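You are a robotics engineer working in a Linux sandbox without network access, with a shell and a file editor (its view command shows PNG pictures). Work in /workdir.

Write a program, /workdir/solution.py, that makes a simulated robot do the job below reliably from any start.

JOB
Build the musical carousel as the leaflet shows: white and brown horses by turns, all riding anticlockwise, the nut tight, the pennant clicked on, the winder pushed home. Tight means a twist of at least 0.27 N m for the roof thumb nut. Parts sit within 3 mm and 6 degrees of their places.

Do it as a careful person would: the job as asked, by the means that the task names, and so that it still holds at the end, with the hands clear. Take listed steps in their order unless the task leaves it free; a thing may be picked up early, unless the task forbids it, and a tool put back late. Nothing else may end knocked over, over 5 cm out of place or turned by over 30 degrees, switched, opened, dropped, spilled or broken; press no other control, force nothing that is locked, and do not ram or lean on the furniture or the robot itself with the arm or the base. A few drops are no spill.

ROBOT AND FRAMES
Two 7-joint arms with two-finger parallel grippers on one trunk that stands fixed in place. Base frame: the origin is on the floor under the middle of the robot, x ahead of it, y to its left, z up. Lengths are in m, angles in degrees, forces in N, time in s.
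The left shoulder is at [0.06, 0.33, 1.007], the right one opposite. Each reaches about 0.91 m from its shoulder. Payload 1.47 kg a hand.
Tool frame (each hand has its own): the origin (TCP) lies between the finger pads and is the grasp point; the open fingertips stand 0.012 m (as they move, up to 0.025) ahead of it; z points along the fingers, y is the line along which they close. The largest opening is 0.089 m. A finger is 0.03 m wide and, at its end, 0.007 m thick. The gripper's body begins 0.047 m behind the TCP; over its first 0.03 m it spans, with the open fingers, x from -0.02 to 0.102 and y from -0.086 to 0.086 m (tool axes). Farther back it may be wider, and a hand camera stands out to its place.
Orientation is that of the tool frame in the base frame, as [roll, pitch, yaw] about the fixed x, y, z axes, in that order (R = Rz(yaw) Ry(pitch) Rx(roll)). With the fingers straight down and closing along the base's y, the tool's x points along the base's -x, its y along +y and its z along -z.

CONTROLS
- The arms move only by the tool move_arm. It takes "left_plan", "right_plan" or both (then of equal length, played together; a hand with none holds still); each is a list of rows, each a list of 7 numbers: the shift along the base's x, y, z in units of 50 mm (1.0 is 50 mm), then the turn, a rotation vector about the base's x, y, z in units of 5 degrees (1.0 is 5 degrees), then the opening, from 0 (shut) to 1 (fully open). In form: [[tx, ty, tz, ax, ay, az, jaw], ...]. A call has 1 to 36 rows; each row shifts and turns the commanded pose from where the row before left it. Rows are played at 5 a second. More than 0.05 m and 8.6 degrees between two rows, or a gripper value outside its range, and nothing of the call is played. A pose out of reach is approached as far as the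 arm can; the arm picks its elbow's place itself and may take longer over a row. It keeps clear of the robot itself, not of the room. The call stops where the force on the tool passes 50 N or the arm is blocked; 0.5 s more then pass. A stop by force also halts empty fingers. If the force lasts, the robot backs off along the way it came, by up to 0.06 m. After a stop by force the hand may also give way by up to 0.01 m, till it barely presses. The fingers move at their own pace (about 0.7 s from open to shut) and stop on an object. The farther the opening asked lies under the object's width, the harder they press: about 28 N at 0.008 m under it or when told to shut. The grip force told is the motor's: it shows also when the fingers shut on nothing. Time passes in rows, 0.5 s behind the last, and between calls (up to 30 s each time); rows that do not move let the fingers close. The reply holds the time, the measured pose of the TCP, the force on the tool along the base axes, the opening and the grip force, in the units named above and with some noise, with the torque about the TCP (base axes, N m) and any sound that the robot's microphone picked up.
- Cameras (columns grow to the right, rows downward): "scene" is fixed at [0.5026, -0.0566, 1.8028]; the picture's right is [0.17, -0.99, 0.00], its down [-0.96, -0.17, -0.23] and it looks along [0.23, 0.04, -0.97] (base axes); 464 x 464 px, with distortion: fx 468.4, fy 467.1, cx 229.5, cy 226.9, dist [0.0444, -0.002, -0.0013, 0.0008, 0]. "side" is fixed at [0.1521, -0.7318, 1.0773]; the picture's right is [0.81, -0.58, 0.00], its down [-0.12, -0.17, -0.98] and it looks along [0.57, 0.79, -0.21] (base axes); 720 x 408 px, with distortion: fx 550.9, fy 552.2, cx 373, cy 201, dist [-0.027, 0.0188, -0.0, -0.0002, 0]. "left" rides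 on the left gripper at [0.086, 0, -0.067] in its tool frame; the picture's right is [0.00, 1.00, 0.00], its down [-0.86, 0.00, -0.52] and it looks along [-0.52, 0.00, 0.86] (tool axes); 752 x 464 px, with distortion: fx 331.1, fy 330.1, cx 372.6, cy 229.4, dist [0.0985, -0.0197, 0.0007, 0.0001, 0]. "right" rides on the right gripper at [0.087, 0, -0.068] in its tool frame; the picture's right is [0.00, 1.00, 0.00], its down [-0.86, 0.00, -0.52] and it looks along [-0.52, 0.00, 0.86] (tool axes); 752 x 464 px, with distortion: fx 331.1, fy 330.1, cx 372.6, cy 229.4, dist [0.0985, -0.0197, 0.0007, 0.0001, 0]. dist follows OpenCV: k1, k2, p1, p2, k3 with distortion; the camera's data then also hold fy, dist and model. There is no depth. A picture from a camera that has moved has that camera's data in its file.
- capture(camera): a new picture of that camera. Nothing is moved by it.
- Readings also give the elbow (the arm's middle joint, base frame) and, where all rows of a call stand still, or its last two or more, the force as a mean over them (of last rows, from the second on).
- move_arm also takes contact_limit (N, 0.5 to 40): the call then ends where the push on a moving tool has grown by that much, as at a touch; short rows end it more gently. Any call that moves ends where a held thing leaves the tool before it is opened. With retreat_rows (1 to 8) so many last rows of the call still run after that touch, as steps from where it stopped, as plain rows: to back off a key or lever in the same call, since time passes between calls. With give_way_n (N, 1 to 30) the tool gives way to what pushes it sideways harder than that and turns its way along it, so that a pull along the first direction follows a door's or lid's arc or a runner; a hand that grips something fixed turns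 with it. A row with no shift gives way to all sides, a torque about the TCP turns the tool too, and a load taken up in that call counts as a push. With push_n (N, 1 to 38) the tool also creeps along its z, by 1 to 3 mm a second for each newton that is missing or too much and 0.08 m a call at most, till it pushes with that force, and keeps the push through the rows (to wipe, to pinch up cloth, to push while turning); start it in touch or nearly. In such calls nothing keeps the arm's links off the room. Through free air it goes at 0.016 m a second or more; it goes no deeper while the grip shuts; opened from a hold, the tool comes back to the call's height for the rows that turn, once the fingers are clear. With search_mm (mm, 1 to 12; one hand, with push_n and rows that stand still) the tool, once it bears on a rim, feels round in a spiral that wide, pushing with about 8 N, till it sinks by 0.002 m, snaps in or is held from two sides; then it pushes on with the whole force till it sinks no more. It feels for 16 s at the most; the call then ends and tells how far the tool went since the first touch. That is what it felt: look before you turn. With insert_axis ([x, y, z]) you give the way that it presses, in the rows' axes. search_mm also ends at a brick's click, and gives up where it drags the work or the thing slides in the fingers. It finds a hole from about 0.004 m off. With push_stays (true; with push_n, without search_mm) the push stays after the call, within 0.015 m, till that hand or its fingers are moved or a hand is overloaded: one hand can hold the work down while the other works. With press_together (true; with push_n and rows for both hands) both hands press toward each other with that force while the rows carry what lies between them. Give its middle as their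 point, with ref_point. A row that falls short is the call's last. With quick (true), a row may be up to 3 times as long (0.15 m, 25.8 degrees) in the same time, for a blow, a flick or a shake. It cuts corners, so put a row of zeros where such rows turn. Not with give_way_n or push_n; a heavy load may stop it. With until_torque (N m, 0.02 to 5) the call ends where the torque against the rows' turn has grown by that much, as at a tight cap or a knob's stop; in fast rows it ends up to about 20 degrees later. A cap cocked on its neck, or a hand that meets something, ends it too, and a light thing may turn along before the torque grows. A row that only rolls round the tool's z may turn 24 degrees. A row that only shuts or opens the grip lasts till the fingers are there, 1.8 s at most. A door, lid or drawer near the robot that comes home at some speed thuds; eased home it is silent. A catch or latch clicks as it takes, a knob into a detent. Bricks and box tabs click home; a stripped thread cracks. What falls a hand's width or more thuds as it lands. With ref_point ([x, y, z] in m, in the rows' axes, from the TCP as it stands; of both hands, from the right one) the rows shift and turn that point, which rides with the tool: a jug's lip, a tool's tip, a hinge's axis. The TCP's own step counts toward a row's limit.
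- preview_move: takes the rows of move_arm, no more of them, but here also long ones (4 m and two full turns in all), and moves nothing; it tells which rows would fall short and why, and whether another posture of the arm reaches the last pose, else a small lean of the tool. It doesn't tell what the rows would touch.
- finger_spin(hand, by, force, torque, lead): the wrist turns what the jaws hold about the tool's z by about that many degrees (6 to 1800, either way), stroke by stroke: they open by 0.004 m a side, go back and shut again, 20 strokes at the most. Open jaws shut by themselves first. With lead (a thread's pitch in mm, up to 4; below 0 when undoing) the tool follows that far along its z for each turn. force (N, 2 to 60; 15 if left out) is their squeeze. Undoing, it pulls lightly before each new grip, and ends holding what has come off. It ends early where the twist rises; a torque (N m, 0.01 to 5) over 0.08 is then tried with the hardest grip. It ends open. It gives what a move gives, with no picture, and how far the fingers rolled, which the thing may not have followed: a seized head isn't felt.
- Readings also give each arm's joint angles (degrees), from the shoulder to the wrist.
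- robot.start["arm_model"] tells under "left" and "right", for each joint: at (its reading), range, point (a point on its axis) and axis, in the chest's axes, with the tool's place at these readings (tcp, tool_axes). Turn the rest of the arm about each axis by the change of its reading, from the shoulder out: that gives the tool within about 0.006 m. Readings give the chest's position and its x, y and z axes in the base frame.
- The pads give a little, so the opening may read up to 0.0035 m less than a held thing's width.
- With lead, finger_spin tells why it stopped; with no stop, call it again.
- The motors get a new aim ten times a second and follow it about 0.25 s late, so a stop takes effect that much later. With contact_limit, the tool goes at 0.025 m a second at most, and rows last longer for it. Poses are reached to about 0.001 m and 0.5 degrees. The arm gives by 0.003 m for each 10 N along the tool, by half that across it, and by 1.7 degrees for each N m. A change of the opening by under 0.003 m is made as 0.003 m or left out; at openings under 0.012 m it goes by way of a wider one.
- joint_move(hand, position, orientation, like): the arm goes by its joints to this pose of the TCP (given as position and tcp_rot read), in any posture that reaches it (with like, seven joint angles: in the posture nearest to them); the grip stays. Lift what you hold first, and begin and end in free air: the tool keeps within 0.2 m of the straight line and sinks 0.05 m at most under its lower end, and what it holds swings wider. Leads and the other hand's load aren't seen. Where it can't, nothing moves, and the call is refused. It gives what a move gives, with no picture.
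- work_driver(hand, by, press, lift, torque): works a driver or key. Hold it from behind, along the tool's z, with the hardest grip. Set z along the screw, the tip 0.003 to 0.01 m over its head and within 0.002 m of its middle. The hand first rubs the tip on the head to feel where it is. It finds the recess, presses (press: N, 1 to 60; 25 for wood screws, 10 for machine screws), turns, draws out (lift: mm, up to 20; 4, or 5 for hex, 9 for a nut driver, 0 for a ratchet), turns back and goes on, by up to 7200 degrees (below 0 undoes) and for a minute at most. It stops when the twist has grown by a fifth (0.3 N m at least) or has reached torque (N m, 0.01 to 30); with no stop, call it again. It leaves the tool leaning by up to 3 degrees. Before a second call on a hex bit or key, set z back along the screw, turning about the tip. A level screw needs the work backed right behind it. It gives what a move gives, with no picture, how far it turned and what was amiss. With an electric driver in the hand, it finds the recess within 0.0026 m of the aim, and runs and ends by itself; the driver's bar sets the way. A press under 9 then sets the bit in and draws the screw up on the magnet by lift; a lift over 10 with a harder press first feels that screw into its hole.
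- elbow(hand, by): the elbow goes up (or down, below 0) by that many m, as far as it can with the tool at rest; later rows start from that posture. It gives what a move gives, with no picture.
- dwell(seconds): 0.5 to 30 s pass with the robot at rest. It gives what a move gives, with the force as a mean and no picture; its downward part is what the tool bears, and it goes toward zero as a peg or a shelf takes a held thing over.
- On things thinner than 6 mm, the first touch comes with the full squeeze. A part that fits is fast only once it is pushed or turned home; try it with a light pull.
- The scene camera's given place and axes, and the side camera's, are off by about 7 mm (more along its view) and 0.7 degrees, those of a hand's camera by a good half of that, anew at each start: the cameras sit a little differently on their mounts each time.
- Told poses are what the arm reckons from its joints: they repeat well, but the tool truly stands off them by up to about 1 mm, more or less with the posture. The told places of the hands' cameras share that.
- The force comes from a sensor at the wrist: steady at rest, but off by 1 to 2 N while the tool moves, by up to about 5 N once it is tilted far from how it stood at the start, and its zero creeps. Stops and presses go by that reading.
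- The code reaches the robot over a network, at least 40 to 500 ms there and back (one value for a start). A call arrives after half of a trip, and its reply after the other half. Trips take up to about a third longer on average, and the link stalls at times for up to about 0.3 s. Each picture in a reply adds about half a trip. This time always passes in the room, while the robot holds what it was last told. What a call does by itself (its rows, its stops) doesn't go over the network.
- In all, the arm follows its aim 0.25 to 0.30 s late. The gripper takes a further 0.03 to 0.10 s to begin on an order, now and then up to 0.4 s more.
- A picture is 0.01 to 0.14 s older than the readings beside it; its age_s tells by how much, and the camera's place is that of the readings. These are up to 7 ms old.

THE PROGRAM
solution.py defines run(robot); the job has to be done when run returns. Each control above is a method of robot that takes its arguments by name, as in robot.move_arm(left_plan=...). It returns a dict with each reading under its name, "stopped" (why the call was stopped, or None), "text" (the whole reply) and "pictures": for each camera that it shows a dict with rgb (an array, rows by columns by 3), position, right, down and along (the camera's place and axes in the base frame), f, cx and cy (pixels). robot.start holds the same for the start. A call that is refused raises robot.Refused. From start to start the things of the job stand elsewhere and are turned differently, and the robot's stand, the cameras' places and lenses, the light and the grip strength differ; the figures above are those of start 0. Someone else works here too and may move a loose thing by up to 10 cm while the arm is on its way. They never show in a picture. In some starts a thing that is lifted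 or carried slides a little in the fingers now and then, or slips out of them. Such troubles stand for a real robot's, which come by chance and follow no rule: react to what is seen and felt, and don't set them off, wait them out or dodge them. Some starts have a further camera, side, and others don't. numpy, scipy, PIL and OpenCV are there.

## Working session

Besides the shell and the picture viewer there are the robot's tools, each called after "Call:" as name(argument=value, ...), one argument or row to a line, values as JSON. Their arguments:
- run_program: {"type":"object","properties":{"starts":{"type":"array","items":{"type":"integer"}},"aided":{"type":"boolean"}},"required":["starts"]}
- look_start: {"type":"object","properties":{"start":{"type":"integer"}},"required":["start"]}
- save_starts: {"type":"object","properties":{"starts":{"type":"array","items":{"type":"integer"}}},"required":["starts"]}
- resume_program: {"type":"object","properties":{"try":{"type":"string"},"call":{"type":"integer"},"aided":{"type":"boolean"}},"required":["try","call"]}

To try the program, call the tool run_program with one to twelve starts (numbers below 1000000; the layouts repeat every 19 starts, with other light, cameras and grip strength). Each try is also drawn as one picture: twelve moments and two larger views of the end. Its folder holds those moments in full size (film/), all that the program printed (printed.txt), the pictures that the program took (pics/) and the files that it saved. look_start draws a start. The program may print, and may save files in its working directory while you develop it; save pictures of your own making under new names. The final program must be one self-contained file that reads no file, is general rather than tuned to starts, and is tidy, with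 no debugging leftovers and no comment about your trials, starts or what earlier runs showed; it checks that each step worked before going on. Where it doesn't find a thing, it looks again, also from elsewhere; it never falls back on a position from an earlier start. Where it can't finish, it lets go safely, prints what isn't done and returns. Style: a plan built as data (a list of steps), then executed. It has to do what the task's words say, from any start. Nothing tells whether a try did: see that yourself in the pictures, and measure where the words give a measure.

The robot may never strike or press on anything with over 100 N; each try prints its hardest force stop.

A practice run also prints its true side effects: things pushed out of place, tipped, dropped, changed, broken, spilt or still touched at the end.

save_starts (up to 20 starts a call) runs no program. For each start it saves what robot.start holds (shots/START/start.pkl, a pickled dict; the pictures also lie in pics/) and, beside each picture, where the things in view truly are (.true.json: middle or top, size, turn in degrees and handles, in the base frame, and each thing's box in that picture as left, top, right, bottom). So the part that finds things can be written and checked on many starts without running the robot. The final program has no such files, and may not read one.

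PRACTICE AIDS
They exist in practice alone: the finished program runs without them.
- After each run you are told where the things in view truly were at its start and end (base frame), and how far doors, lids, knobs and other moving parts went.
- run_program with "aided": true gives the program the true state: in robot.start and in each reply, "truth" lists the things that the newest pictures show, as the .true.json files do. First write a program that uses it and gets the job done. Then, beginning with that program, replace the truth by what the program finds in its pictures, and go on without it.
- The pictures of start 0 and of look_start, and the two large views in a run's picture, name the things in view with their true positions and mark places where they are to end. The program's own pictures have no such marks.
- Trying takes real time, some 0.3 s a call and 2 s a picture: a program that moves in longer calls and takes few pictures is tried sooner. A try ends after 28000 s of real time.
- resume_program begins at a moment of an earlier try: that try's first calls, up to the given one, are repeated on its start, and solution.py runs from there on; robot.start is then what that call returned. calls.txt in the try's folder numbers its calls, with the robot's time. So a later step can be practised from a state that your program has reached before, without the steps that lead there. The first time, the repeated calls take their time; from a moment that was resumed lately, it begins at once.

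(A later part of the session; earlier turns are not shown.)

View /workdir/v/x.png

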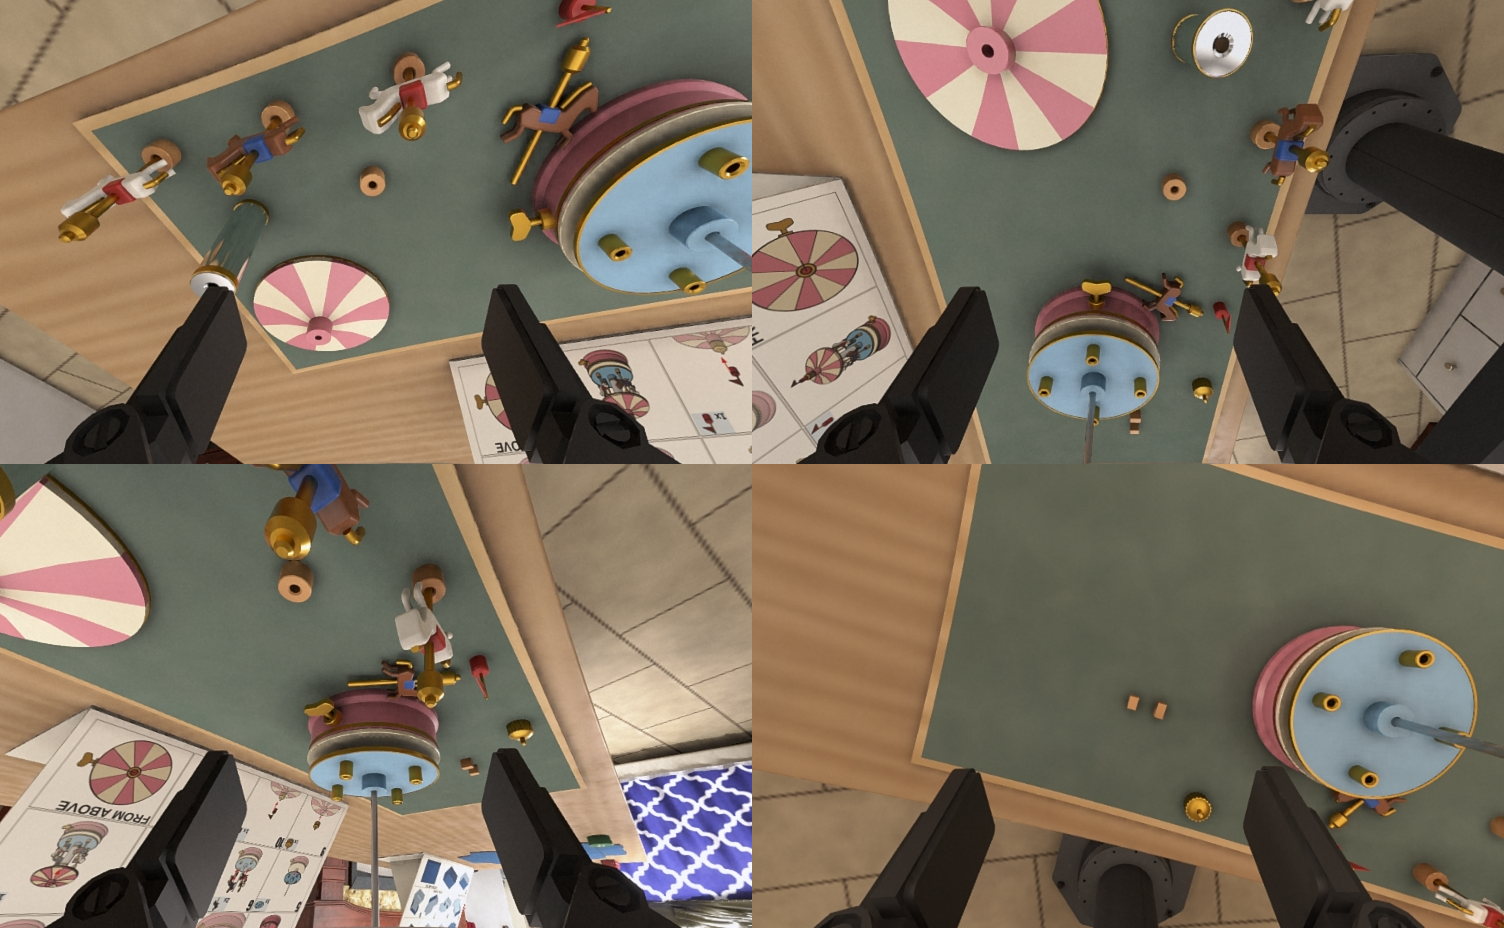

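```bash
cd /workdir && cat off.py; cat t17.py; sed -n 50,138p src/b_kit.py; sed -n 1,70p src/e_bench.py
```

```text
import os
os.environ['OMP_NUM_THREADS']='1';os.environ['OPENBLAS_NUM_THREADS']='1'
import glob,pickle,json,time,sys
for _f in sorted(glob.glob('/workdir/src/[a-y]_*.py')): exec(compile(open(_f).read(),_f,'exec'))
np.set_printoptions(precision=2,suppress=True,linewidth=200)
def toolpose(d,h):
    T=shift(*d[h+'_position']); T[:3,:3]=Rotation.from_euler('xyz',d[h+'_tcp_rot'],degrees=True).as_matrix(); return T
def fmt(T): return '[%.2f %.2f %.2f | %.2f %.2f yaw %.2f]'%(*(T[:3,3]*1000),*rotvec(T@turn(z=-yaw_of(T)))[:2],yaw_of(T))
def draw(view,outlines,sc=2,crop=None,rot=True):
    im=cv2.resize(view.image.astype(np.uint8)[:,:,::-1],None,fx=sc,fy=sc,interpolation=cv2.INTER_CUBIC)
    for o in outlines:
        if o.view is not view: continue
        px=view.project(apply(o.body.pose,o.points))
        ok=(np.abs(o.misses())<1)&(o.weights>0.2) if o.found is not None else np.ones(len(px),bool)
        for p,k in zip((px+.5)*sc-.5,ok): cv2.circle(im,(int(round(p[0])),int(round(p[1]))),1 if sc>1 else 0,(0,255,0) if k else (0,0,255),-1)
    if crop is not None:
        x0,y0,x1,y1=[int(c*sc) for c in crop]; im=cv2.copyMakeBorder(im,1000,1000,1000,1000,0)[y0+1000:y1+1000,x0+1000:x1+1000]
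    return im[::-1,::-1] if rot else im
def montage(name,ims,cols):
    H=max(i.shape[0] for i in ims);W=max(i.shape[1] for i in ims)
    ims=[cv2.copyMakeBorder(np.ascontiguousarray(i),0,H-i.shape[0],0,W-i.shape[1],0) for i in ims]
    while len(ims)%cols: ims.append(ims[0]*0)
    cv2.imwrite('/workdir/v/'+name+'.png',np.vstack([np.hstack(ims[i:i+cols]) for i in range(0,len(ims),cols)]))
def ortho(v,o,ex,ey,xr,yr,res,grid=5,gam=0.8):
    xs=np.arange(xr[0],xr[1],res);ys=np.arange(yr[1],yr[0],-res)
    X=np.array(o)+xs[None,:,None]*np.array(ex)*MM+ys[:,None,None]*np.array(ey)*MM
    im=cv2.remap(v.image[:,:,::-1],v.project(X).astype(np.float32),None,cv2.INTER_CUBIC)
    im=(255*(np.clip(im,0,255)/255)**gam).astype(np.uint8); ov=im.copy()
    for g in np.arange(np.ceil(xr[0]/grid),xr[1]/grid)*grid:
        u=int(round((g-xr[0])/res)); cv2.line(ov,(u,0),(u,len(ys)),(255,255,0),1); cv2.putText(im,'%d'%g,(u-8,10),0,0.35,(0,255,0),1)
    for g in np.arange(np.ceil(yr[0]/grid),yr[1]/grid)*grid:
        w=int(round((yr[1]-g)/res)); cv2.line(ov,(0,w),(len(xs),w),(255,255,0),1); cv2.putText(im,'%d'%g,(0,w+3),0,0.35,(0,255,0),1)
    return cv2.addWeighted(im,0.8,ov,0.2,0)
def sideview(v,T,xr,yr,res,grid=5):
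    d=T[:3,3]-v.eye; ex=unit(np.cross(d,T[:3,2])); return ortho(v,T[:3,3],ex,T[:3,2],xr,yr,res,grid)
def topview(v,T,z,xr,yr,res,grid=5): return ortho(v,apply(T,[0,0,z*MM]),T[:3,0],T[:3,1],xr,yr,res,grid)
class FakeRobot:
    def __init__(s,start): s.start=start
def _restore(b, st):
    b.board.pose = b.leaflet.pose = st['board']; vars(b.overhead).update(st['overhead']); vars(b).update(st['bench'])
    for n, p in st['parts'].items():
        p = dict(p)
        if 'pose' in p: p['local'] = p.pop('pose')
        vars(b.parts[n]).update(p); b.parts[n].parent = {**b.parts, 'left': b.hands[0], 'right': b.hands[1], None: None}[p.get('parent')]
    b.stands = [Body(n, HOLDER if k else REST, p) for n, k, p in st['stands']]
    for h, d in zip(b.hands, st['hands']):
        vars(h.camera).update(d['camera']); vars(h).update(d['plain']); h.held = d['held'] and b.parts[d['held']]
def bench_of(st):
    b=Bench(FakeRobot({**st['readings'],**st['model']})); _restore(b,st); return b
def rdir(run):
    r=str(run).split('.'); return glob.glob('/workdir/runs/%03d_'%int(r[0])+('start'+r[1] if len(r)>1 else '*'))[0]
def load_state(run,call=None):
    f=sorted(glob.glob(rdir(run)+'/state*.pkl'))[-1] if call is None else rdir(run)+'/state%04d.pkl'%call
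    return bench_of(pickle.load(open(f,'rb')))
def load_view(run,n,b=None):
    d=pickle.load(open(rdir(run)+'/view%04d.pkl'%n,'rb')); own=bench_of(d['state']); b=b or own
    pic=dict(d['pic'],rgb=cv2.imdecode(d['png'],1))
    if d['side']=='scene': v=View(pic,b.overhead)
    else:
        i=d['side']=='right'; h=own.hands[i]
        v=View(pic,b.hands[i].camera,[Body('fingers',gripper_solids(round(h.width/MM))[:5],h.pose),own.other(h).gripper,own.other(h).forearm],h.pose@HAND_CAMERA)
    v.bench,v.truth,v.number,v.side=own,d['truth'],n,d['side']; return v
def view_numbers(run): return [int(f[-8:-4]) for f in sorted(glob.glob(rdir(run)+'/view*.pkl'))]
log=print
def near(*a): pass
def checkpoint(*a): pass
_d=open('/workdir/devtail.py').read(); exec(_d[_d.index('def scores('):])
from t14 import *
def chain(b,st,verbose=True):
    p=b.parts[st.part]; out=[]
    for _ in range(4):
        c=choose_grip(b,st,b.hands)
        if c: out.append('OK %s'%c[0].side[0]); return out
        try: ds=[Detours(b,st).best()]
        except NoGrip: ds=[]
        for d in ds:
            i=0 if d.depth==13 else 1 if d.depth else 2
            c=choose_grip(b,d,b.hands)
            if not c: out.append('no%d'%i); continue
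            h,g,seat=c; B=b.named(d.base).pose
            take=p.pose@g.tool; goal=B@seat
            put(h,h.rest,0.05); r1=h.route(take@BACK_OFF,b.obstacles(h),b.edge)
            put(h,shift(z=0.025)@take,g.width); h.held=p; p.parent=h; p.local=inv(g.tool)
            r2=h.route(h.bringing(B@d.before(seat)),b.obstacles(h),b.edge); h.held=None; p.parent=None; put(h,h.rest,WIDEST)
            out.append('d%d %s w%.0f c%.1f t%.0f>%.0f lean%.0f at(%.0f %.0f) r%s/%s'%(i,h.side[0],g.width/MM,g.cost,180-tilt_of(take),180-tilt_of(goal@g.tool),tilt_of(goal),*goal[:2,3]/MM,r1 and len(r1),r2 and len(r2)))
            p.pose=goal; p.fallen=tilt_of(goal)>45
            if 5<tilt_of(goal)<45: p.pose=shift(*goal[:2,3],b.board.pose[2,3])@turn(z=yaw_of(goal))
            break
        else: break
    return out+['FAIL']
if __name__=='__main__':
  for s in sys.argv[1:]:
    run='34.'+s; L=pickle.load(open('v/dr%s.pkl'%run,'rb')); call=int(sorted(glob.glob(rdir(run)+'/state*.pkl'))[0][-8:-4])
    gone=[n for n,p in load_state(run).parts.items() if p.pose is None]
    for n in gone:
        i=[k for k,st in enumerate(PLAN) if st.part==n][0]; D=load_state(run,call).parts['drum'].pose
        b=built(*D[:2,3],yaw_of(D),0,run,call)
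        for p in b.parts.values(): p.home=shift(*p.pose[:2,3],b.board.pose[2,3])@turn(z=yaw_of(p.pose))
        for st in PLAN[:i]:
            p=b.parts[st.part]; p.parent,p.local=b.parts[st.base],st.seat
            if st.wheel>0: p.parent.local=p.parent.local@turn(z=st.wheel); p.parent.wheeled=90
        p=b.parts[n]; p.pose,p.fallen=L[n]
        if p.pose is None: print(s,n,'not found'); continue
        t=time.time(); print(s,n,'(%.0f %.0f %.0f t%.0f)'%(*p.pose[:3,3]/MM,tilt_of(p.pose)),*chain(b,PLAN[i]),'%.0fs'%(time.time()-t),sep=' | ',flush=True)
                  (1.1, 37.6, BRASS), (0, 37.6)]),
           upright([(1, 25), (1, 36.8), (19.6, 30.9)], (-0.3, 0.3), RED)]


def horse(coat, saddle):
    legs = ([(12, 43), (16, 46), (22.3, 41), (20, 38)],
            [(19.6, 40), (22.3, 41), (20.9, 32.6), (18, 32.6)],
            [(-17, 44), (-13, 44), (-14.2, 36.5), (-17.1, 38.5)],
            [(-14.2, 36.5), (-17.1, 38.5), (-23.3, 33.5), (-21.5, 30.7)])
    return [Lathe([(0, 0, BRASS), (2.45, 0, BRASS), (2.45, 77.7, BRASS), (5.9, 79.7, BRASS),
                   (5.9, 90, BRASS), (2.5, 93.1, BRASS), (2.3, 95.4, BRASS), (0, 95.4)]),
            upright([(-15.8, 56.4), (-19.5, 51), (-16.5, 43.7), (12, 43.1), (16.1, 47), (16.1, 56)],
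                    (-5.4, 5.4), coat),
            upright([(7.2, 56), (16.4, 52), (19.9, 70), (16.6, 73.4)], (-5.4, 5.4), coat),
            upright([(16.6, 73.4), (20.4, 71.3), (26.4, 61), (25.5, 58.6), (17.5, 61.9)],
                    (-5.4, 5.4), coat),
            box((-7, 7), (-6.1, 6.1), (48.9, 57.3), saddle),
            upright([(4.1, 58), (8, 58), (16.5, 73), (15.2, 74.8)], (-1.6, 1.6), BRASS),
            upright([(-18, 56), (-18, 52.5), (-24, 51), (-25.7, 54.1)], (-1.7, 1.7), BRASS),
            upright([(-23.1, 53), (-25.8, 53), (-27.2, 42.9), (-24.2, 42.9)], (-1.7, 1.7), BRASS),
            *[upright(leg, (2.2 * s, 4.8 * s), coat) for leg in legs for s in (-1, 1)]]


def across(width, point, frame=np.eye(4), headings=range(0, 360, 5)):
    """A place to hold a part by: its width there (mm), and frames at the point whose y axes span it."""
    return width * MM, np.array([shift(*np.array(point) * MM) @ frame @ turn(z=heading) for heading in headings])


class Part(Body):
    """A part that looks the same every `period` degrees (0: round), and may lean by `play` degrees in its seat.

    It comes on a `stand`, which has it `raised` so high above its `home` on the felt.  Once it has
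    `fallen`, it may lie tipped by up to `tips` degrees, and is taken by one of its `holds`.
    """

    def __init__(self, name, solids, holds=(), period=360, play=0.5, tips=45, stand=None, raised=0.0):
        super().__init__(name, solids)
        self.holds, self.period, self.play, self.tips = holds, period, play, tips
        self.stand, self.raised = stand, raised
        self.home, self.fallen, self.doubted, self.wheeled = None, False, False, 0

    def resting(self, lie):
        """The turned pose, with the part's middle over the origin and its lowest point level with it."""
        points = apply(lie, self.surface)
        return shift(*-points.mean(axis=0)[:2], -points[:, 2].min()) @ lie

    def lies(self):
        """The ways in which it may lie after a fall, at even steps."""
        for tilt in np.arange(0, self.tips + 1, 22.5):
            count = max(1, round(4 * np.sin(np.radians(tilt))) * self.period // 90)
            for heading in np.arange(count) * self.period / count:
                yield self.resting(turn(y=tilt) @ turn(z=heading))

    def free(self, off):
        """Its freedom in a fit, some `off` mm from where it is thought: seated, held, fallen or standing."""
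        if isinstance(self.parent, Body):
            roll = 8 if self.solids is WINDER else self.play
            return Free(self, (0.3, 0.3, 0.2), (roll, self.play, 3 * bool(self.period)))
        if self.parent:
            pads, axis = inv(self.local) @ shift(z=10 * MM), self.local[:3, 2]
            pads = pads @ turn(y=np.degrees(np.arctan2(axis[0], axis[2])))
            yaw = 0.8 if self.solids is WINDER else 2 * off * bool(self.period)
            return Free(self, (off, 0.3, off), (0.7, 2 * off, yaw), pads)
        if self.fallen:
            turns = 2 * off * np.array([1, 1, bool(self.period)])
            return Free(self, off / 2, turns, shift(*self.surface.mean(axis=0)))
        lean = 2 * bool(self.stand)
        return Free(self, (off, off, off / 10), (lean, lean, 2 * off * bool(self.period)))


def kit():
    """The parts by name, the easiest to see first."""
    by_pole = [across(11.8, (0, 0, 85)), across(4.9, (0, 0, 24)), across(4.9, (0, 0, 8))]
    by_sides = [across(39.4, (0, 0, 7), headings=(0, 180)), across(31.4, (0, 0, 4), headings=(90, 270)),
                across(13.4, (0, -12.8, 21), headings=(0, 180)), across(17.6, (0, -12.8, 21), headings=(90, 270))]
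    by_wings = [*[across(28, (14, 0, z), headings=(0, 180)) for z in (0, 1.3, -1.3)], across(5.8, (-5, 0, 0), ALONG_X)]
    parts = [Part("drum", DRUM, tips=0),
             Part("cover", COVER, [across(23.5, (0, 0, 10))], period=0),
             Part("platform", PLATFORM, [across(23.5, (0, 0, 12))], period=90, play=2),
             Part("roof", ROOF, [across(23.5, (0, 0, 33))], period=60, play=1),
             Part("column", COLUMN, [across(25.5, (0, 0, z)) for z in (65, 43, 20)], period=0, tips=113),
             Part("movement", MOVEMENT, by_sides, tips=180),
             *[Part(f"{which} {coat} horse", horse(*colours), by_pole, play=3, tips=135, stand=HOLDER)
               for coat, colours in (("white", (WHITE, RED)), ("brown", (BROWN, NAVY)))
               for which in ("first", "second")],
             Part("winder", WINDER, by_wings, play=2, tips=90, stand=REST, raised=15 * MM),
             Part("nut", NUT, [across(23.5, (0, 0, 6))], period=0, tips=158),
             Part("pennant", PENNANT, [across(12.8, (0, 0, 6))], tips=135)]
    return {part.name: part for part in parts}

# ---------------------------------------------------------------- the workbench

# What each hand looks at first: how far out and back on the board, heading, tilt and distance.
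SURVEY = [(0.2, -0.04, 90, -10, 0.26), (0.2, -0.02, 20, 5, 0.28), (0.13, -0.02, -90, 0, 0.3),
          (0.05, -0.03, -55, 25, 0.3), (0.19, -0.05, -165, -22, 0.31)]


class Bench:
    """The two hands, and the board with the parts as far as they have been found."""

    def __init__(self, robot):
        self.robot, self.hands = robot, [Hand(robot, side) for side in ("left", "right")]
        self.overhead, self.parts = Camera(), kit()
        self.board, self.leaflet, self.stands = Body("board", BOARD), Body("leaflet", LEAFLET, spacing=0.03), []

    @property
    def things(self):
        return [body for body in (self.board, *self.stands, *self.parts.values()) if body.pose is not None]

    @property
    def edge(self):
        """How far ahead the table begins."""
        return self.board.pose[0, 3] - FELT_SIZE[1] / 2 - MARGIN

    @property
    def lost(self):
        return [part for part in self.parts.values() if part.local is None]

    def named(self, name):
        return self.parts.get(name, self.board)

    def other(self, hand):
        return self.hands[hand is self.hands[0]]

    # ------------------------------------------------------------ getting about

    def obstacles(self, hand, without=()):
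        """Points on all that the hand has to keep clear of."""
        bodies = [body for body in (*self.things[1:], self.leaflet)
                  if body.pose is not None and body not in (hand.held, *without)]
        if self.other(hand) not in without:
            bodies += [self.other(hand).gripper, self.other(hand).forearm]
        return np.concatenate([apply(body.pose, body.surface) for body in bodies])

    def travel(self, hand, goal, *keep_off):
        poses = hand.route(goal, np.concatenate([self.obstacles(hand), *keep_off]), self.edge)
        if poses is None or hand.move(*poses, pause=1) or not alike(hand.pose, goal, 8 * MM, 4):
            hand.missed.append(goal)
            raise Trouble(f"the {hand.side} hand {'fell short of its aim' if poses else 'has no free way'}")

    def park(self, hand):
        """Brings the hand to its resting place, and the elbow upright if it has strayed."""
        if norm(hand.pose[:3, 3] - hand.rest[:3, 3]) > 0.02:
            self.travel(hand, hand.rest)
            if norm(hand.read("elbow") - hand.chain.forward(hand.chain.posture(hand.rest))[1][3]) > 0.05:
                with suppress(self.robot.Refused):
                    hand.swing(hand.rest)

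    def stand_back(self):
        """Opens the hands a little, draws them back from whatever they are at, and parks them."""
        for hand in self.hands:
            hand.held = None
            hand.jaws(min(hand.width + 8 * MM, WIDEST))
            if hand.clearance(hand.pose, hand.opening, self.obstacles(hand)) < 0.01:
                hand.move(hand.pose @ BACK_OFF, pace=0.005, contact_limit=8)
        for hand in self.hands * 2:
            with suppress(Trouble):
                self.park(hand)
```

```bash
cd /workdir && cat src/d_arm.py; sed -n 103,301p src/e_bench.py
```

```text
# ---------------------------------------------------------------- the arms

WIDEST = 89 * MM
WRIST = -0.247 * UP
STILL = [0] * 6
HAND_CAMERA = shift(0.0865, 0, -0.068) @ turn(z=90) @ turn(x=-31.13)


class Trouble(Exception):
    """A step didn't go as it should."""


class Shortfall(Trouble):
    """A step was done, but could be done better; nothing has gone astray."""

    def __init__(self, text, bearable=False):
        super().__init__(text)
        self.bearable = bearable


class NoGrip(Trouble):
    """A part can't be taken as it lies."""


def leaning(heading, tilt):
    """The tool turned so that its fingers point down and by `tilt` toward `heading`.

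    The hand's camera looks toward `heading`, 31 degrees higher than the fingers.
    """
    return turn(z=heading) @ turn(y=180 - tilt)


def heading_of(pose):
    return yaw_of(pose @ turn(y=180))


def looking_at(point, heading, tilt, distance):
    """The tool's pose that has the point in the middle of the hand camera's picture."""
    return shift(*point) @ leaning(heading, tilt) @ shift(*-apply(HAND_CAMERA, distance * UP))


def fingertips(opening):
    """How far the fingertips stand ahead of the TCP: the fingers swing on 55 mm links."""
    return np.sqrt(0.055 ** 2 - (0.0355 - (WIDEST - opening) / 2) ** 2) - 0.030


def slabs(*levels):
    return Block([(x, y, z) for xs, ys, z in levels for x in xs for y in ys], HIDDEN)


@lru_cache(maxsize=None)
def gripper_solids(opening_mm):
    """The fingers, their links, the body with the box on its back, the camera and its stalk."""
    half, tip = opening_mm / 2, fingertips(opening_mm * MM) / MM
    solids = []
    for s in (-1, 1):
        solids += [slabs(((-15, 15), (s * half, s * (half + 7.5)), tip),
                         ((-15, 15), (s * half, s * (half + 16)), tip - 40)),
                   slabs(((-16, 16), (s * half, s * (half + 20)), tip - 38),
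                         ((-16, 16), (s * 14, s * (60 + 0.6 * half)), -42),
                         ((-16, 16), (s * 14, s * (60 + 0.6 * half)), -70))]
    return solids + [slabs(((-20, 29), (-53, 53), -47), ((-38, 38), (-48, 48), -155)),
                     slabs(((-40, 40), (-52, 40), -155), ((-40, 40), (-52, 40), -230)),
                     box((-58, -30), (-35, 35), (-122, -84), HIDDEN),
                     upright([(71, -86), (98, -69), (109, -90), (83, -107)], (-14, 14), HIDDEN),
                     upright([(34, -131), (34, -119), (76, -93), (82, -101)], (-6, 6), HIDDEN)]


def underside(pose, opening, load=None):
    """The height of the lowest point of the gripper and its load."""
    solids = gripper_solids(round(opening / MM)) + ([load] if load else [])
    return (np.concatenate([solid.corners for solid in solids]) @ pose[2, :3]).min() + pose[2, 3]


def envelope(part):
    directions = unit(np.array(np.meshgrid(*[np.arange(-2, 3)] * 3)).reshape(3, -1).T)
    return Block(part.surface[np.unique((part.surface @ directions.T).argmax(axis=0))] / MM, ANY, part.local)


def strain(joints):
    """From 0 to 1 as the elbow or the wrist nears the end of its easy range."""
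    return np.abs((joints[3:] - [95, 0, 86, 0]) / [67, 120, 64, 165]).max()


class Chain:
    """An arm's joints, to tell which poses it reaches at ease with the elbow up."""

    def __init__(self, start, side):
        model = start["arm_model"][side]
        chest = shift(*start["chest position"])
        chest[:3, :3] = np.array(start["chest axes"]).T
        self.at = np.array(model["at"])
        self.points = apply(chest, model["point"])
        self.axes = unit(np.array(model["axis"]) @ chest[:3, :3].T)
        self.tool = chest @ shift(*model["tcp"])
        self.tool[:3, :3] = chest[:3, :3] @ np.array(model["tool_axes"]).T

    def forward(self, joints):
        turns = Rotation.from_rotvec(self.axes * np.radians(joints - self.at)[:, None]).as_matrix()
        pose, points, axes = np.eye(4), [], []
        for point, axis, rotation in zip(self.points, self.axes, turns):
            points.append(apply(pose, point))
            axes.append(pose[:3, :3] @ axis)
            joint = shift(*(point - rotation @ point))
            joint[:3, :3] = rotation
            pose = pose @ joint
        return pose @ self.tool, np.array(points), np.array(axes)

    def bearing(self, pose):
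        """The direction from the shoulder to the wrist."""
        x, y, _ = apply(pose, WRIST) - self.points[0]
        return np.degrees(np.arctan2(y, x))

    def wound(self, pose):
        """The tool's heading, counted so that it never passes the last joint's stop."""
        return self.bearing(pose) + wrap(heading_of(pose) - self.bearing(pose) - 180)

    def posture(self, pose, seed=None):
        """Joint angles for the pose, or None where the arm would be stretched or cramped."""
        sense, bearing = np.sign(self.axes[0, 2]), self.bearing(pose)
        joints = np.array([sense * bearing, 30, 0, 85, 0, 65, sense * (bearing - self.wound(pose))]
                          if seed is None else seed, float)
        for _ in range(20):
            now, points, axes = self.forward(joints)
            error = np.r_[pose[:3, 3] - now[:3, 3], 0.3 * np.radians(rotvec(pose @ inv(now)))]
            if norm(error) < 0.5 * MM:
                return joints if strain(joints) < 1 else None
            effect = np.r_[np.cross(axes, now[:3, 3] - points).T, 0.3 * axes.T] * [1, 1, 0, 1, 1, 1, 1]
            step = effect.T @ np.linalg.solve(effect @ effect.T + 1e-4 * np.eye(6), error)
            joints += np.degrees(step) * min(1, 0.4 / np.abs(step).max())
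        return None


class Hand:
    """One arm with its gripper and camera.

    `error` is how the tool was last seen off its told pose; `missed` are the poses that it didn't get to.
    """

    def __init__(self, robot, side):
        self.robot, self.side = robot, side
        self.chain, self.camera = Chain(robot.start, side), Camera()
        self.outward = 1 if side == "left" else -1
        self.rest = shift(0.5, 0.48 * self.outward, 1.03) @ leaning(-120 * self.outward, 0)
        self.error, self.held, self.gripped, self.heard, self.missed = np.eye(4), None, 0.0, "", []
        self.take_in(robot.start)
        self.opening = self.width

    def read(self, name):
        return np.array(self.reply[f"{self.side}_{name}"], float)

    def take_in(self, reply):
        self.reply = reply
        self.heard += str(reply.get("heard") or "")
        self.told, self.width = shift(*self.read("position")), float(self.read("width"))
        self.told[:3, :3] = Rotation.from_euler("xyz", self.read("tcp_rot"), degrees=True).as_matrix()

    @property
    def pose(self):
        return self.error @ self.told

    @property
    def slack(self):
        return self.read("grip_force") < 3

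    @property
    def gripper(self):
        return Body("gripper", gripper_solids(round(self.width / MM)), self.pose)

    @property
    def forearm(self):
        elbow, _, wrist = self.chain.forward(self.read("joint angles"))[1][3:6]
        length, pose = norm(wrist - elbow) / MM, shift(*elbow)
        pose[:3, :3] = Rotation.align_vectors(wrist - elbow, UP)[0].as_matrix()
        profile = [(0, -60, HIDDEN), (60, -40, HIDDEN), (60, length + 40, HIDDEN), (0, length + 60)]
        return Body("forearm", [Lathe(profile)], pose, spacing=0.02)

    @property
    def load(self):
        """A block round what the hand holds, in the tool's frame."""
        return envelope(self.held) if self.held else None

    def bringing(self, pose):
        """The tool's pose that has the held part at this pose."""
        return pose @ inv(self.held.local)

    def play(self, rows, **options):
        """Plays the rows; tells why they were cut short, or None."""
        jaw = float(np.clip(self.opening / WIDEST, 0, 1))
        for first in range(0, len(rows), 36):
            plan = [[float(value) for value in row] + [jaw] for row in rows[first:first + 36]]
            self.take_in(self.robot.move_arm(**{f"{self.side}_plan": plan}, **options))
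            if self.held and (self.slack or self.width < max(self.gripped - 5 * MM, self.gripped / 2)):
                part, self.held = self.held, None
                part.attach(None if part.parent is self else part.parent)
                raise Trouble(f"the {part.name} slipped out of the fingers")
            if self.reply["stopped"]:
                return self.reply["stopped"]
        return None

    def move(self, *goals, pace=0.045, spin=8.5, pause=0, **options):
        """Goes straight from goal to goal, in rows of `pace` m and `spin` degrees at most."""
        rows = []
        for start, goal in zip((self.pose, *goals), goals):
            move, twist = goal[:3, 3] - start[:3, 3], rotvec(goal @ inv(start))
            count = int(max(norm(move) / pace, norm(twist) / spin)) + 1
            rows += [[*move / count / 0.05, *twist / count / 5]] * count
        return self.play(rows + [STILL] * pause, **options)

    def settle(self, goal, point=(0, 0, 0)):
        """Goes to a nearby pose, with this point of the tool's frame as exactly as the arm's steps allow."""
        if np.abs(rotvec(goal @ inv(self.pose))).max() > 0.5:
            self.move(goal, pace=0.01, pause=1)
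        for gain in (1, 0.8, 0.6, 0.6):
            off = apply(goal, point) - apply(self.pose, point)
            if norm(off) < 0.6 * MM:
                break
            self.move(shift(*gain * off) @ self.pose, pace=0.01, pause=1)

    def circle(self, point, goal):
        """Goes round the upright through the point to a pose."""
        angle = self.chain.wound(self.pose) - self.chain.wound(goal)
        yaws = np.linspace(angle, 0, 2 + int(abs(angle) / 7.5))[1:]
        self.move(*[shift(*point) @ turn(z=yaw) @ shift(*-point) @ goal for yaw in yaws], pause=1)
        self.move(goal, pause=1)

    def feel(self, goal):
        """Goes slowly to a nearby pose; tells whether nothing stood in the way."""
        return any(not self.move(goal, pace=0.005, contact_limit=4) or norm((goal - self.pose)[:3, 3]) < 1.5 * MM
                   for _ in range(2))

    def torque_about(self, point):
        """The torque on the tool about the upright through the point."""
        return (self.read("ft_torque") + np.cross(self.pose[:3, 3] - point, self.read("force")))[2]

    def jaws(self, opening):
        self.opening = opening
        self.play([STILL] * 2)

    def swing(self, goal):
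        """Goes to a pose in free air by the joints, which also sets the elbow upright."""
        angles = Rotation.from_matrix(goal[:3, :3]).as_euler("xyz", degrees=True)
        self.take_in(self.robot.joint_move(hand=self.side, position=goal[:3, 3].tolist(),
                                           orientation=angles.tolist(),
                                           like=self.chain.posture(goal).tolist()))

    def look(self):
        picture = self.robot.capture(camera=self.side)["pictures"][self.side]
        fingers = Body("fingers", gripper_solids(round(self.width / MM))[:5], self.told)
        return View(picture, self.camera, [fingers], self.told @ HAND_CAMERA)

    def clearance(self, pose, opening, points, joints=None, load=None):
        """The least distance of the gripper, its load and the forearm from the points, up to 0.05 m."""
        solids = gripper_solids(round(opening / MM)) + ([load] if load else [])
        local = apply(inv(pose), points[((points - apply(pose, -0.07 * UP)) ** 2).sum(axis=1) < 0.24 ** 2])
        least = 0.05
        for solid in solids:
            near = local[((local - solid.centre) ** 2).sum(axis=1) < (solid.radius + least) ** 2]
            least = min(least, solid.distance(near))
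        if joints is not None:
            elbow, _, wrist = self.chain.forward(joints)[1][3:6]
            arm = np.linspace(elbow, wrist, 8)
            high = points[points[:, 2] > arm[:, 2].min() - 0.12][::3]
            least = min(least, norm(high[:, None] - arm).min(initial=1.0) - 0.07)
        return least

    def between(self, start, goal, pace=0.03):
        """Poses on the straight way, turning the way round that the wrist allows."""
        swing = self.chain.wound(goal) - self.chain.wound(start)
        lean = rotvec(inv(turn(z=swing) @ start) @ goal)
        move = goal[:3, 3] - start[:3, 3]
        count = int(np.ceil(max(norm(move) / pace, (abs(swing) + norm(lean)) / 7.9) - 1e-6))
        upright_start = shift(*-start[:3, 3]) @ start
        return [shift(*(start[:3, 3] + share * move)) @ turn(z=share * swing) @ upright_start
                @ turn(*share * lean) for share in np.arange(1, count + 1) / max(count, 1)]

    def route(self, goal, points, edge):
        """The best way to the goal over some stops in free air that keeps clear of the points, or None.

        A load is kept the farther from the table's front `edge` the higher it has to go.
        """
        start, load, opening = self.pose, self.load, self.width if self.held else self.opening
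        escape = 0.04 * (self.chain.posture(start) is None)
        margins = [self.clearance(end, opening, points, self.chain.posture(end), load) - 2 * MM
                   for end in (start, goal)]
        floor = min(FELT_HEIGHT + 0.015, *[underside(end, opening, load) - 2 * MM for end in (start, goal)])

        def passable(poses):
            joints = None
            for pose in poses:
                margin = min(0.02, *[least + 0.15 * max(0, norm(pose[:3, 3] - end[:3, 3]) - 0.04)
                                     for least, end in zip(margins, (start, goal))])
                joints = self.chain.posture(pose, joints)
                if (joints is None and norm(apply(pose - start, WRIST)) >= escape
                        or underside(pose, opening, load) < floor
                        or self.clearance(pose, opening, points, joints, load) < margin):
                    return False
            return True

        stops = []
        for end in (start, goal):
            stops += [shift(*rise * way) @ end for rise in (0.04, 0.09, 0.15, 0.22) for way in (UP, -end[:3, 2])]
            for place in product((0.54, 0.62), self.outward * np.array([-0.1, 0.05, 0.2, 0.35]), (0.9, 1.0, 1.08)):
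                stops += [shift(*(place - end[:3, 3])) @ end, shift(*place) @ leaning(heading_of(end), 0)]
            for x, y, z in product((0.08, 0.14, 0.19), (-0.2, -0.12, 0, 0.12), (0, 0.06, 0.13, 0.24) if load else ()):
                stops.append(shift(edge + x - end[0, 3], y - end[1, 3], (start - end)[2, 3] + z) @ end)
        stops += [shift(ahead) @ start for ahead in (0.04, 0.08) if load]
        stops = [start, goal] + [stop for stop in stops if passable([stop])]
        spots = np.array([[*stop[:3, 3], self.chain.wound(stop) / 300, stop[2, 0] / 5] for stop in stops])
        lengths, legs = norm(spots[:, None] - spots) + 0.03, {}
        if load:
            x, _, z = np.transpose([apply(stop, load.centre) for stop in stops])
            risks = 0.3 + ((z - FELT_HEIGHT) / np.maximum(x - edge, 0.02)) ** 2
            lengths *= np.add.outer(risks, risks)
        for _ in range(1200 if load else 400):
            before, path = dijkstra(lengths, indices=0, return_predecessors=True)[1], [1]
            while path[0] > 0:
                path.insert(0, before[path[0]])
            if path[0] < 0:
                break
            for a, b in zip(path, path[1:]):
                if (a, b) not in legs:
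                    legs[a, b] = passable(self.between(stops[a], stops[b], 0.012))
                    lengths[a, b] *= legs[a, b]
                    lengths[[stop for stop in (a, b) if stop > 1 and not legs[a, b]]] *= 1.1
            if all(legs[leg] for leg in zip(path, path[1:])):
                return [pose for a, b in zip(path, path[1:]) for pose in self.between(stops[a], stops[b]) + [stops[b]]]
        return None
        hand.error = view.pose @ inv(view.told @ hand.camera.mount)
        view.fingers[0].pose = hand.pose
        self.follow_winder(view)
        return view

    def look_with(self, hands, *watched):
        """Pictures from these hands, in which the drum is found again if it has been pushed aside."""
        drum = self.parts["drum"]
        views = [self.look(hand, drum, *watched) for hand in hands]
        if has_gone(views, drum, self.things, FAINT) and refit(views, drum, self.things) > SEEN:
            return [self.look(hand, drum, *watched) for hand in hands]
        return views

    def follow_winder(self, view):
        """Finds the winder again if it has rolled or slid out a little, or the round drum has turned with it."""
        drum, winder, bush = self.parts["drum"], self.parts["winder"], Body("bush", [BUSH], np.eye(4))
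        bush.parent = drum

        def rating():
            marks = np.concatenate([edge_marks([view], body, self.things) for body in (winder, bush)])
            return (marks.sum() + 20 * FAINT) / (len(marks) + 20), len(marks), drum.pose, winder.local

        if winder.parent is not drum or drum.pose is None:
            return
        found = [rating()]
        believed, count, pose, _ = found[0]
        if believed < FAINT and count > 30:
            turns = *product(np.arange(-30, 20, 2.5), (-10, 10)), *product((-2, 0, 2), (-65, -35, 35, 65, 90))
            for (yaw, roll), out in product(turns, (1, 4.5, 8)):
                drum.pose, winder.local = pose @ turn(z=yaw), shift(out * MM) @ IN_BUSH @ turn(roll, 3)
                frees = [Free(drum, 0.3, (0, 0, 1)), Free(winder, (2, 0.3, 0.7), (6, 3, 1))]
                fit([view], [winder, bush], frees, self.things, (5, 3))
                found.append(rating())
        best = max(found, key=lambda each: each[0])
        _, _, drum.pose, winder.local = best if best[0] > max(SEEN, believed + 0.15) else found[0]
        if len(found) > 1: log("FOLLOW", "%.2f > %.2f" % (believed, best[0]), fmt(inv(pose) @ drum.pose), fmt(winder.local))

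    def expect_all_in_place(self, views):
        for part in self.parts.values():
            if not part.parent and part.pose is not None and has_gone(views, part, self.things):
                part.doubted = True
                raise Trouble(f"the {part.name} isn't where it was")

    def look_down(self):
        return View(self.robot.capture(camera="scene")["pictures"]["scene"], self.overhead)

    def overviews(self):
        """Pictures of the whole table: from above, then from each hand held high."""
        yield self.look_down()
        for hand in self.hands:
            hand.swing(looking_at((0.75, 0.05 * hand.outward, FELT_HEIGHT), 180, -20, 0.52))
            view = hand.look()
            hand.swing(hand.rest)
            yield view

    def find_board(self):
        for view in self.overviews():
            for self.board.pose in list(felt_patches(view)):
                learn_felt([view], [self.board])
                fit([view], [self.board], [Free(self.board, 10, (0, 0, 3))])
                self.leaflet.pose = self.board.pose
                if agreement([view], self.board, []) > 0.5 and self.locate(self.parts["drum"], [view]):
                    return view
        raise Trouble("the board with the drum is not to be seen")

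    def felt_grid(self, beyond, spacing=2.5 * MM):
        """Places on the felt and so far beyond it, as far as the table goes in front."""
        side, back = FELT_SIZE / 2
        x, y = np.meshgrid(np.arange(-side - beyond, side + beyond, spacing),
                           np.arange(-back - min(beyond, MARGIN), back + beyond, spacing))
        return apply(self.board.pose, np.stack([x, y, 0 * x], axis=-1)) * [1, 1, 0] + FELT_HEIGHT * UP

    def ground(self, places):
        """The places, moved up or down onto whatever lies there."""
        eye = apply(self.board.pose, 10 * UP)
        rays = unit(places.reshape(-1, 3) - eye)
        depth = np.minimum(cast(self.things, eye, rays)[0], (TABLE_HEIGHT - eye[2]) / rays[:, 2])
        return (eye + depth[:, None] * rays).reshape(places.shape)

    def standing(self, part, views, others):
        """Poses in which the part may stand upright: their agreement, the doubt about them, and the pose."""
        search, part.fallen = Search(views, others[1:] + [self.leaflet]), False
        yaws = yaw_of(self.board.pose) + np.arange(0, max(part.period, 1), 15.0)
        guesses = list(search.guesses(part, shift(z=part.raised), self.felt_grid(0.03), yaws))
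        others = others + [each for each in self.parts.values() if each.parent and each.rides_on(part)]
        for support, part.pose in guesses:
            if support > max(0.2, *[0.75 * guess[0] for guess in guesses]):
                showing = best_views(views, part.middle)
                if np.ptp(part.surface[:, 0]) > 0.1:
                    fit(showing, [part], [part.free(10)], others, (16, 11), density=6)
                fit(showing, [part], [part.free(5)], others, (8, 5, 3), density=6)
                for part.pose in search.likely_turns(part):
                    fit(showing, [part], [part.free(5)], others, (5, 3, 2), density=6)
                    yield agreement(showing, part, others), 0, part.pose

    def lying(self, part, views, others, spot, hiding):
        """The same for poses in which it may lie at a spot; those that sink into the ground are doubtful."""
        x, y = np.meshgrid(*[np.arange(-0.05, 0.05, 2.5 * MM)] * 2)
        showing, part.fallen = best_views(views, spot), True
        search, around = Search(showing, hiding), spot + np.stack([x, y, 0 * x], axis=-1)
        guesses = [guess for drop in {0, round(spot[2] - FELT_HEIGHT, 2)} for lie in part.lies()
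                   for guess in search.guesses(part, lie, around - drop * UP, np.arange(0, 360.0, 15), count=1)]
        for support, part.pose in sorted(guesses, key=lambda guess: -guess[0])[:20]:
            if support > 0.2:
                fit(showing, [part], [part.free(8)], others, (8, 6, 4), density=6)
                fit(showing, [part], [part.free(4)], others, (4, 3, 2))
                sunk = min(spot[2], FELT_HEIGHT) - part.lowest
                yield agreement(showing, part, others), 0.05 + 30 * max(0, sunk - 2 * MM), part.pose

    def on_table(self, part, views, others):
        hiding = others[1:] + [self.leaflet]
        for spot in list(Search(views, hiding).spots(part, self.ground(self.felt_grid(0.08)))):
            yield from self.lying(part, views, others, spot, hiding)

    def on_carousel(self, part, views, others):
        drum, hiding = self.parts["drum"], [thing for thing in others if np.ptp(thing.surface[:, 0]) < 0.1]
        if drum.pose is not None:
            spot = self.ground(apply(drum.pose, (0.02, 0.02, 0)))
            yield from self.lying(part, views, others, spot, hiding)

    def locate(self, part, views, fallen=False, least=SEEN):
        """Searches the pictures for a loose part, which may have fallen; tells whether it was found."""
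        found = []
        for search in [self.standing] + [self.on_table, self.on_carousel] * (fallen and part.tips > 0):
            part.pose = None
            if search != self.on_carousel or not found:
                found += [each for each in search(part, views, self.things) if each[0] > least]
        log("LOCATE", part.name, *["%.2f/%d" % (s - d, tilt_of(p)) for s, d, p in sorted(found, key=lambda f: f[1] - f[0])[:7]])
        _, doubt, part.pose = max(found, key=lambda each: each[0] - each[1], default=(0, 1, None))
        part.fallen = doubt > 0
        if any(thing.parent is part for thing in self.things):
            swivel(best_views(views, part.middle), part, self.things)
        if part.home is None and not part.fallen:
            part.home = shift(*part.pose[:2, 3], self.board.pose[2, 3]) @ turn(z=yaw_of(part.pose))
            self.stands += [Body("stand", part.stand, part.home)] * bool(part.stand)
        return part.pose is not None

    def tour(self, look, veer=0):
        """Pictures of the board from both hands, which stay well above whatever may stand on it."""
        drum = self.parts["drum"]
        spindle = apply(drum.home if drum.pose is None else drum.pose,
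                        Lathe([(45, 100, ANY), (45, 215, ANY), (0, 215)]).surface(0.01))
        unknown = np.r_[self.felt_grid(0, 0.016).reshape(-1, 3) + 0.1 * UP, spindle]
        views = []
        for hand in self.hands:
            hand.opening = WIDEST
            for out, back, heading, tilt, distance in SURVEY:
                point = apply(self.board.pose, (-hand.outward * out, back, 0))
                point[2] = FELT_HEIGHT
                with suppress(Trouble):
                    self.travel(hand, looking_at(point, hand.outward * (heading + veer), tilt, distance), unknown)
                    views.append(look(hand))
            self.travel(hand, hand.rest, unknown)
        return views

    def calibrate(self, views, reaches):
        """Fits the cameras' mounts together with all that has been found."""
        found = [part for part in self.parts.values() if part.pose is not None]
        frees = [Free(hand.camera, 6, 0.6) for hand in self.hands] + [Free(self.overhead, 20, 1.5)]
        frees += [Free(self.board, (6, 6, 1), (0, 0, 1))] + [part.free(5) for part in found]
        fit(views, [self.board, *found], frees, self.stands, reaches, density=7)
        learn_felt(views, self.things)

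    def survey(self):
        for hand in self.hands:
            hand.swing(hand.rest)
        overview, views = self.find_board(), self.tour(Hand.look)
        learn_felt(views, self.things)
        drum = self.parts["drum"]
        rough = drum.pose[:3, 3]
        nearest_first = sorted(views, key=lambda view: -unit(rough - view.eye) @ view.pose[:3, 2])
        if not any(self.locate(drum, [view]) for view in nearest_first):
            raise Trouble("the hands' cameras don't show the drum")
        correction = shift(*(drum.pose[:3, 3] - rough)[:2], FELT_HEIGHT - self.board.pose[2, 3])
        self.board.pose = self.leaflet.pose = correction @ self.board.pose
        if overview.camera is self.overhead:
            self.overhead.mount = inv(overview.told) @ correction @ overview.told
        self.calibrate(views + [overview], (16, 11, 7, 4))
        for part in self.parts.values():
            self.locate(part, views)
        self.calibrate(views + [overview], (4, 2))
        self.seek(views)

    def review(self):
        """Looks the board over again for loose parts that aren't where they were."""
        views = self.tour(self.look)
        for part in self.parts.values():
            if not part.parent and part.pose is not None:
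                if part.doubted or refit(best_views(views, part.middle, 3), part, self.things) < SEEN:
                    part.pose, part.doubted = None, False
        self.seek(views)

    def seek(self, views):
        """Searches for the lost parts in these pictures, and then in new ones from elsewhere."""
        for veer, least in ((0, SEEN), (35, FAINT), (-35, FAINT)):
            if veer and self.lost:
                views = views + self.tour(self.look, veer)
            for part in self.lost:
                if self.locate(part, views, fallen=True, least=least): log("FOUND", part.name, fmt(part.pose)); near(part)
```

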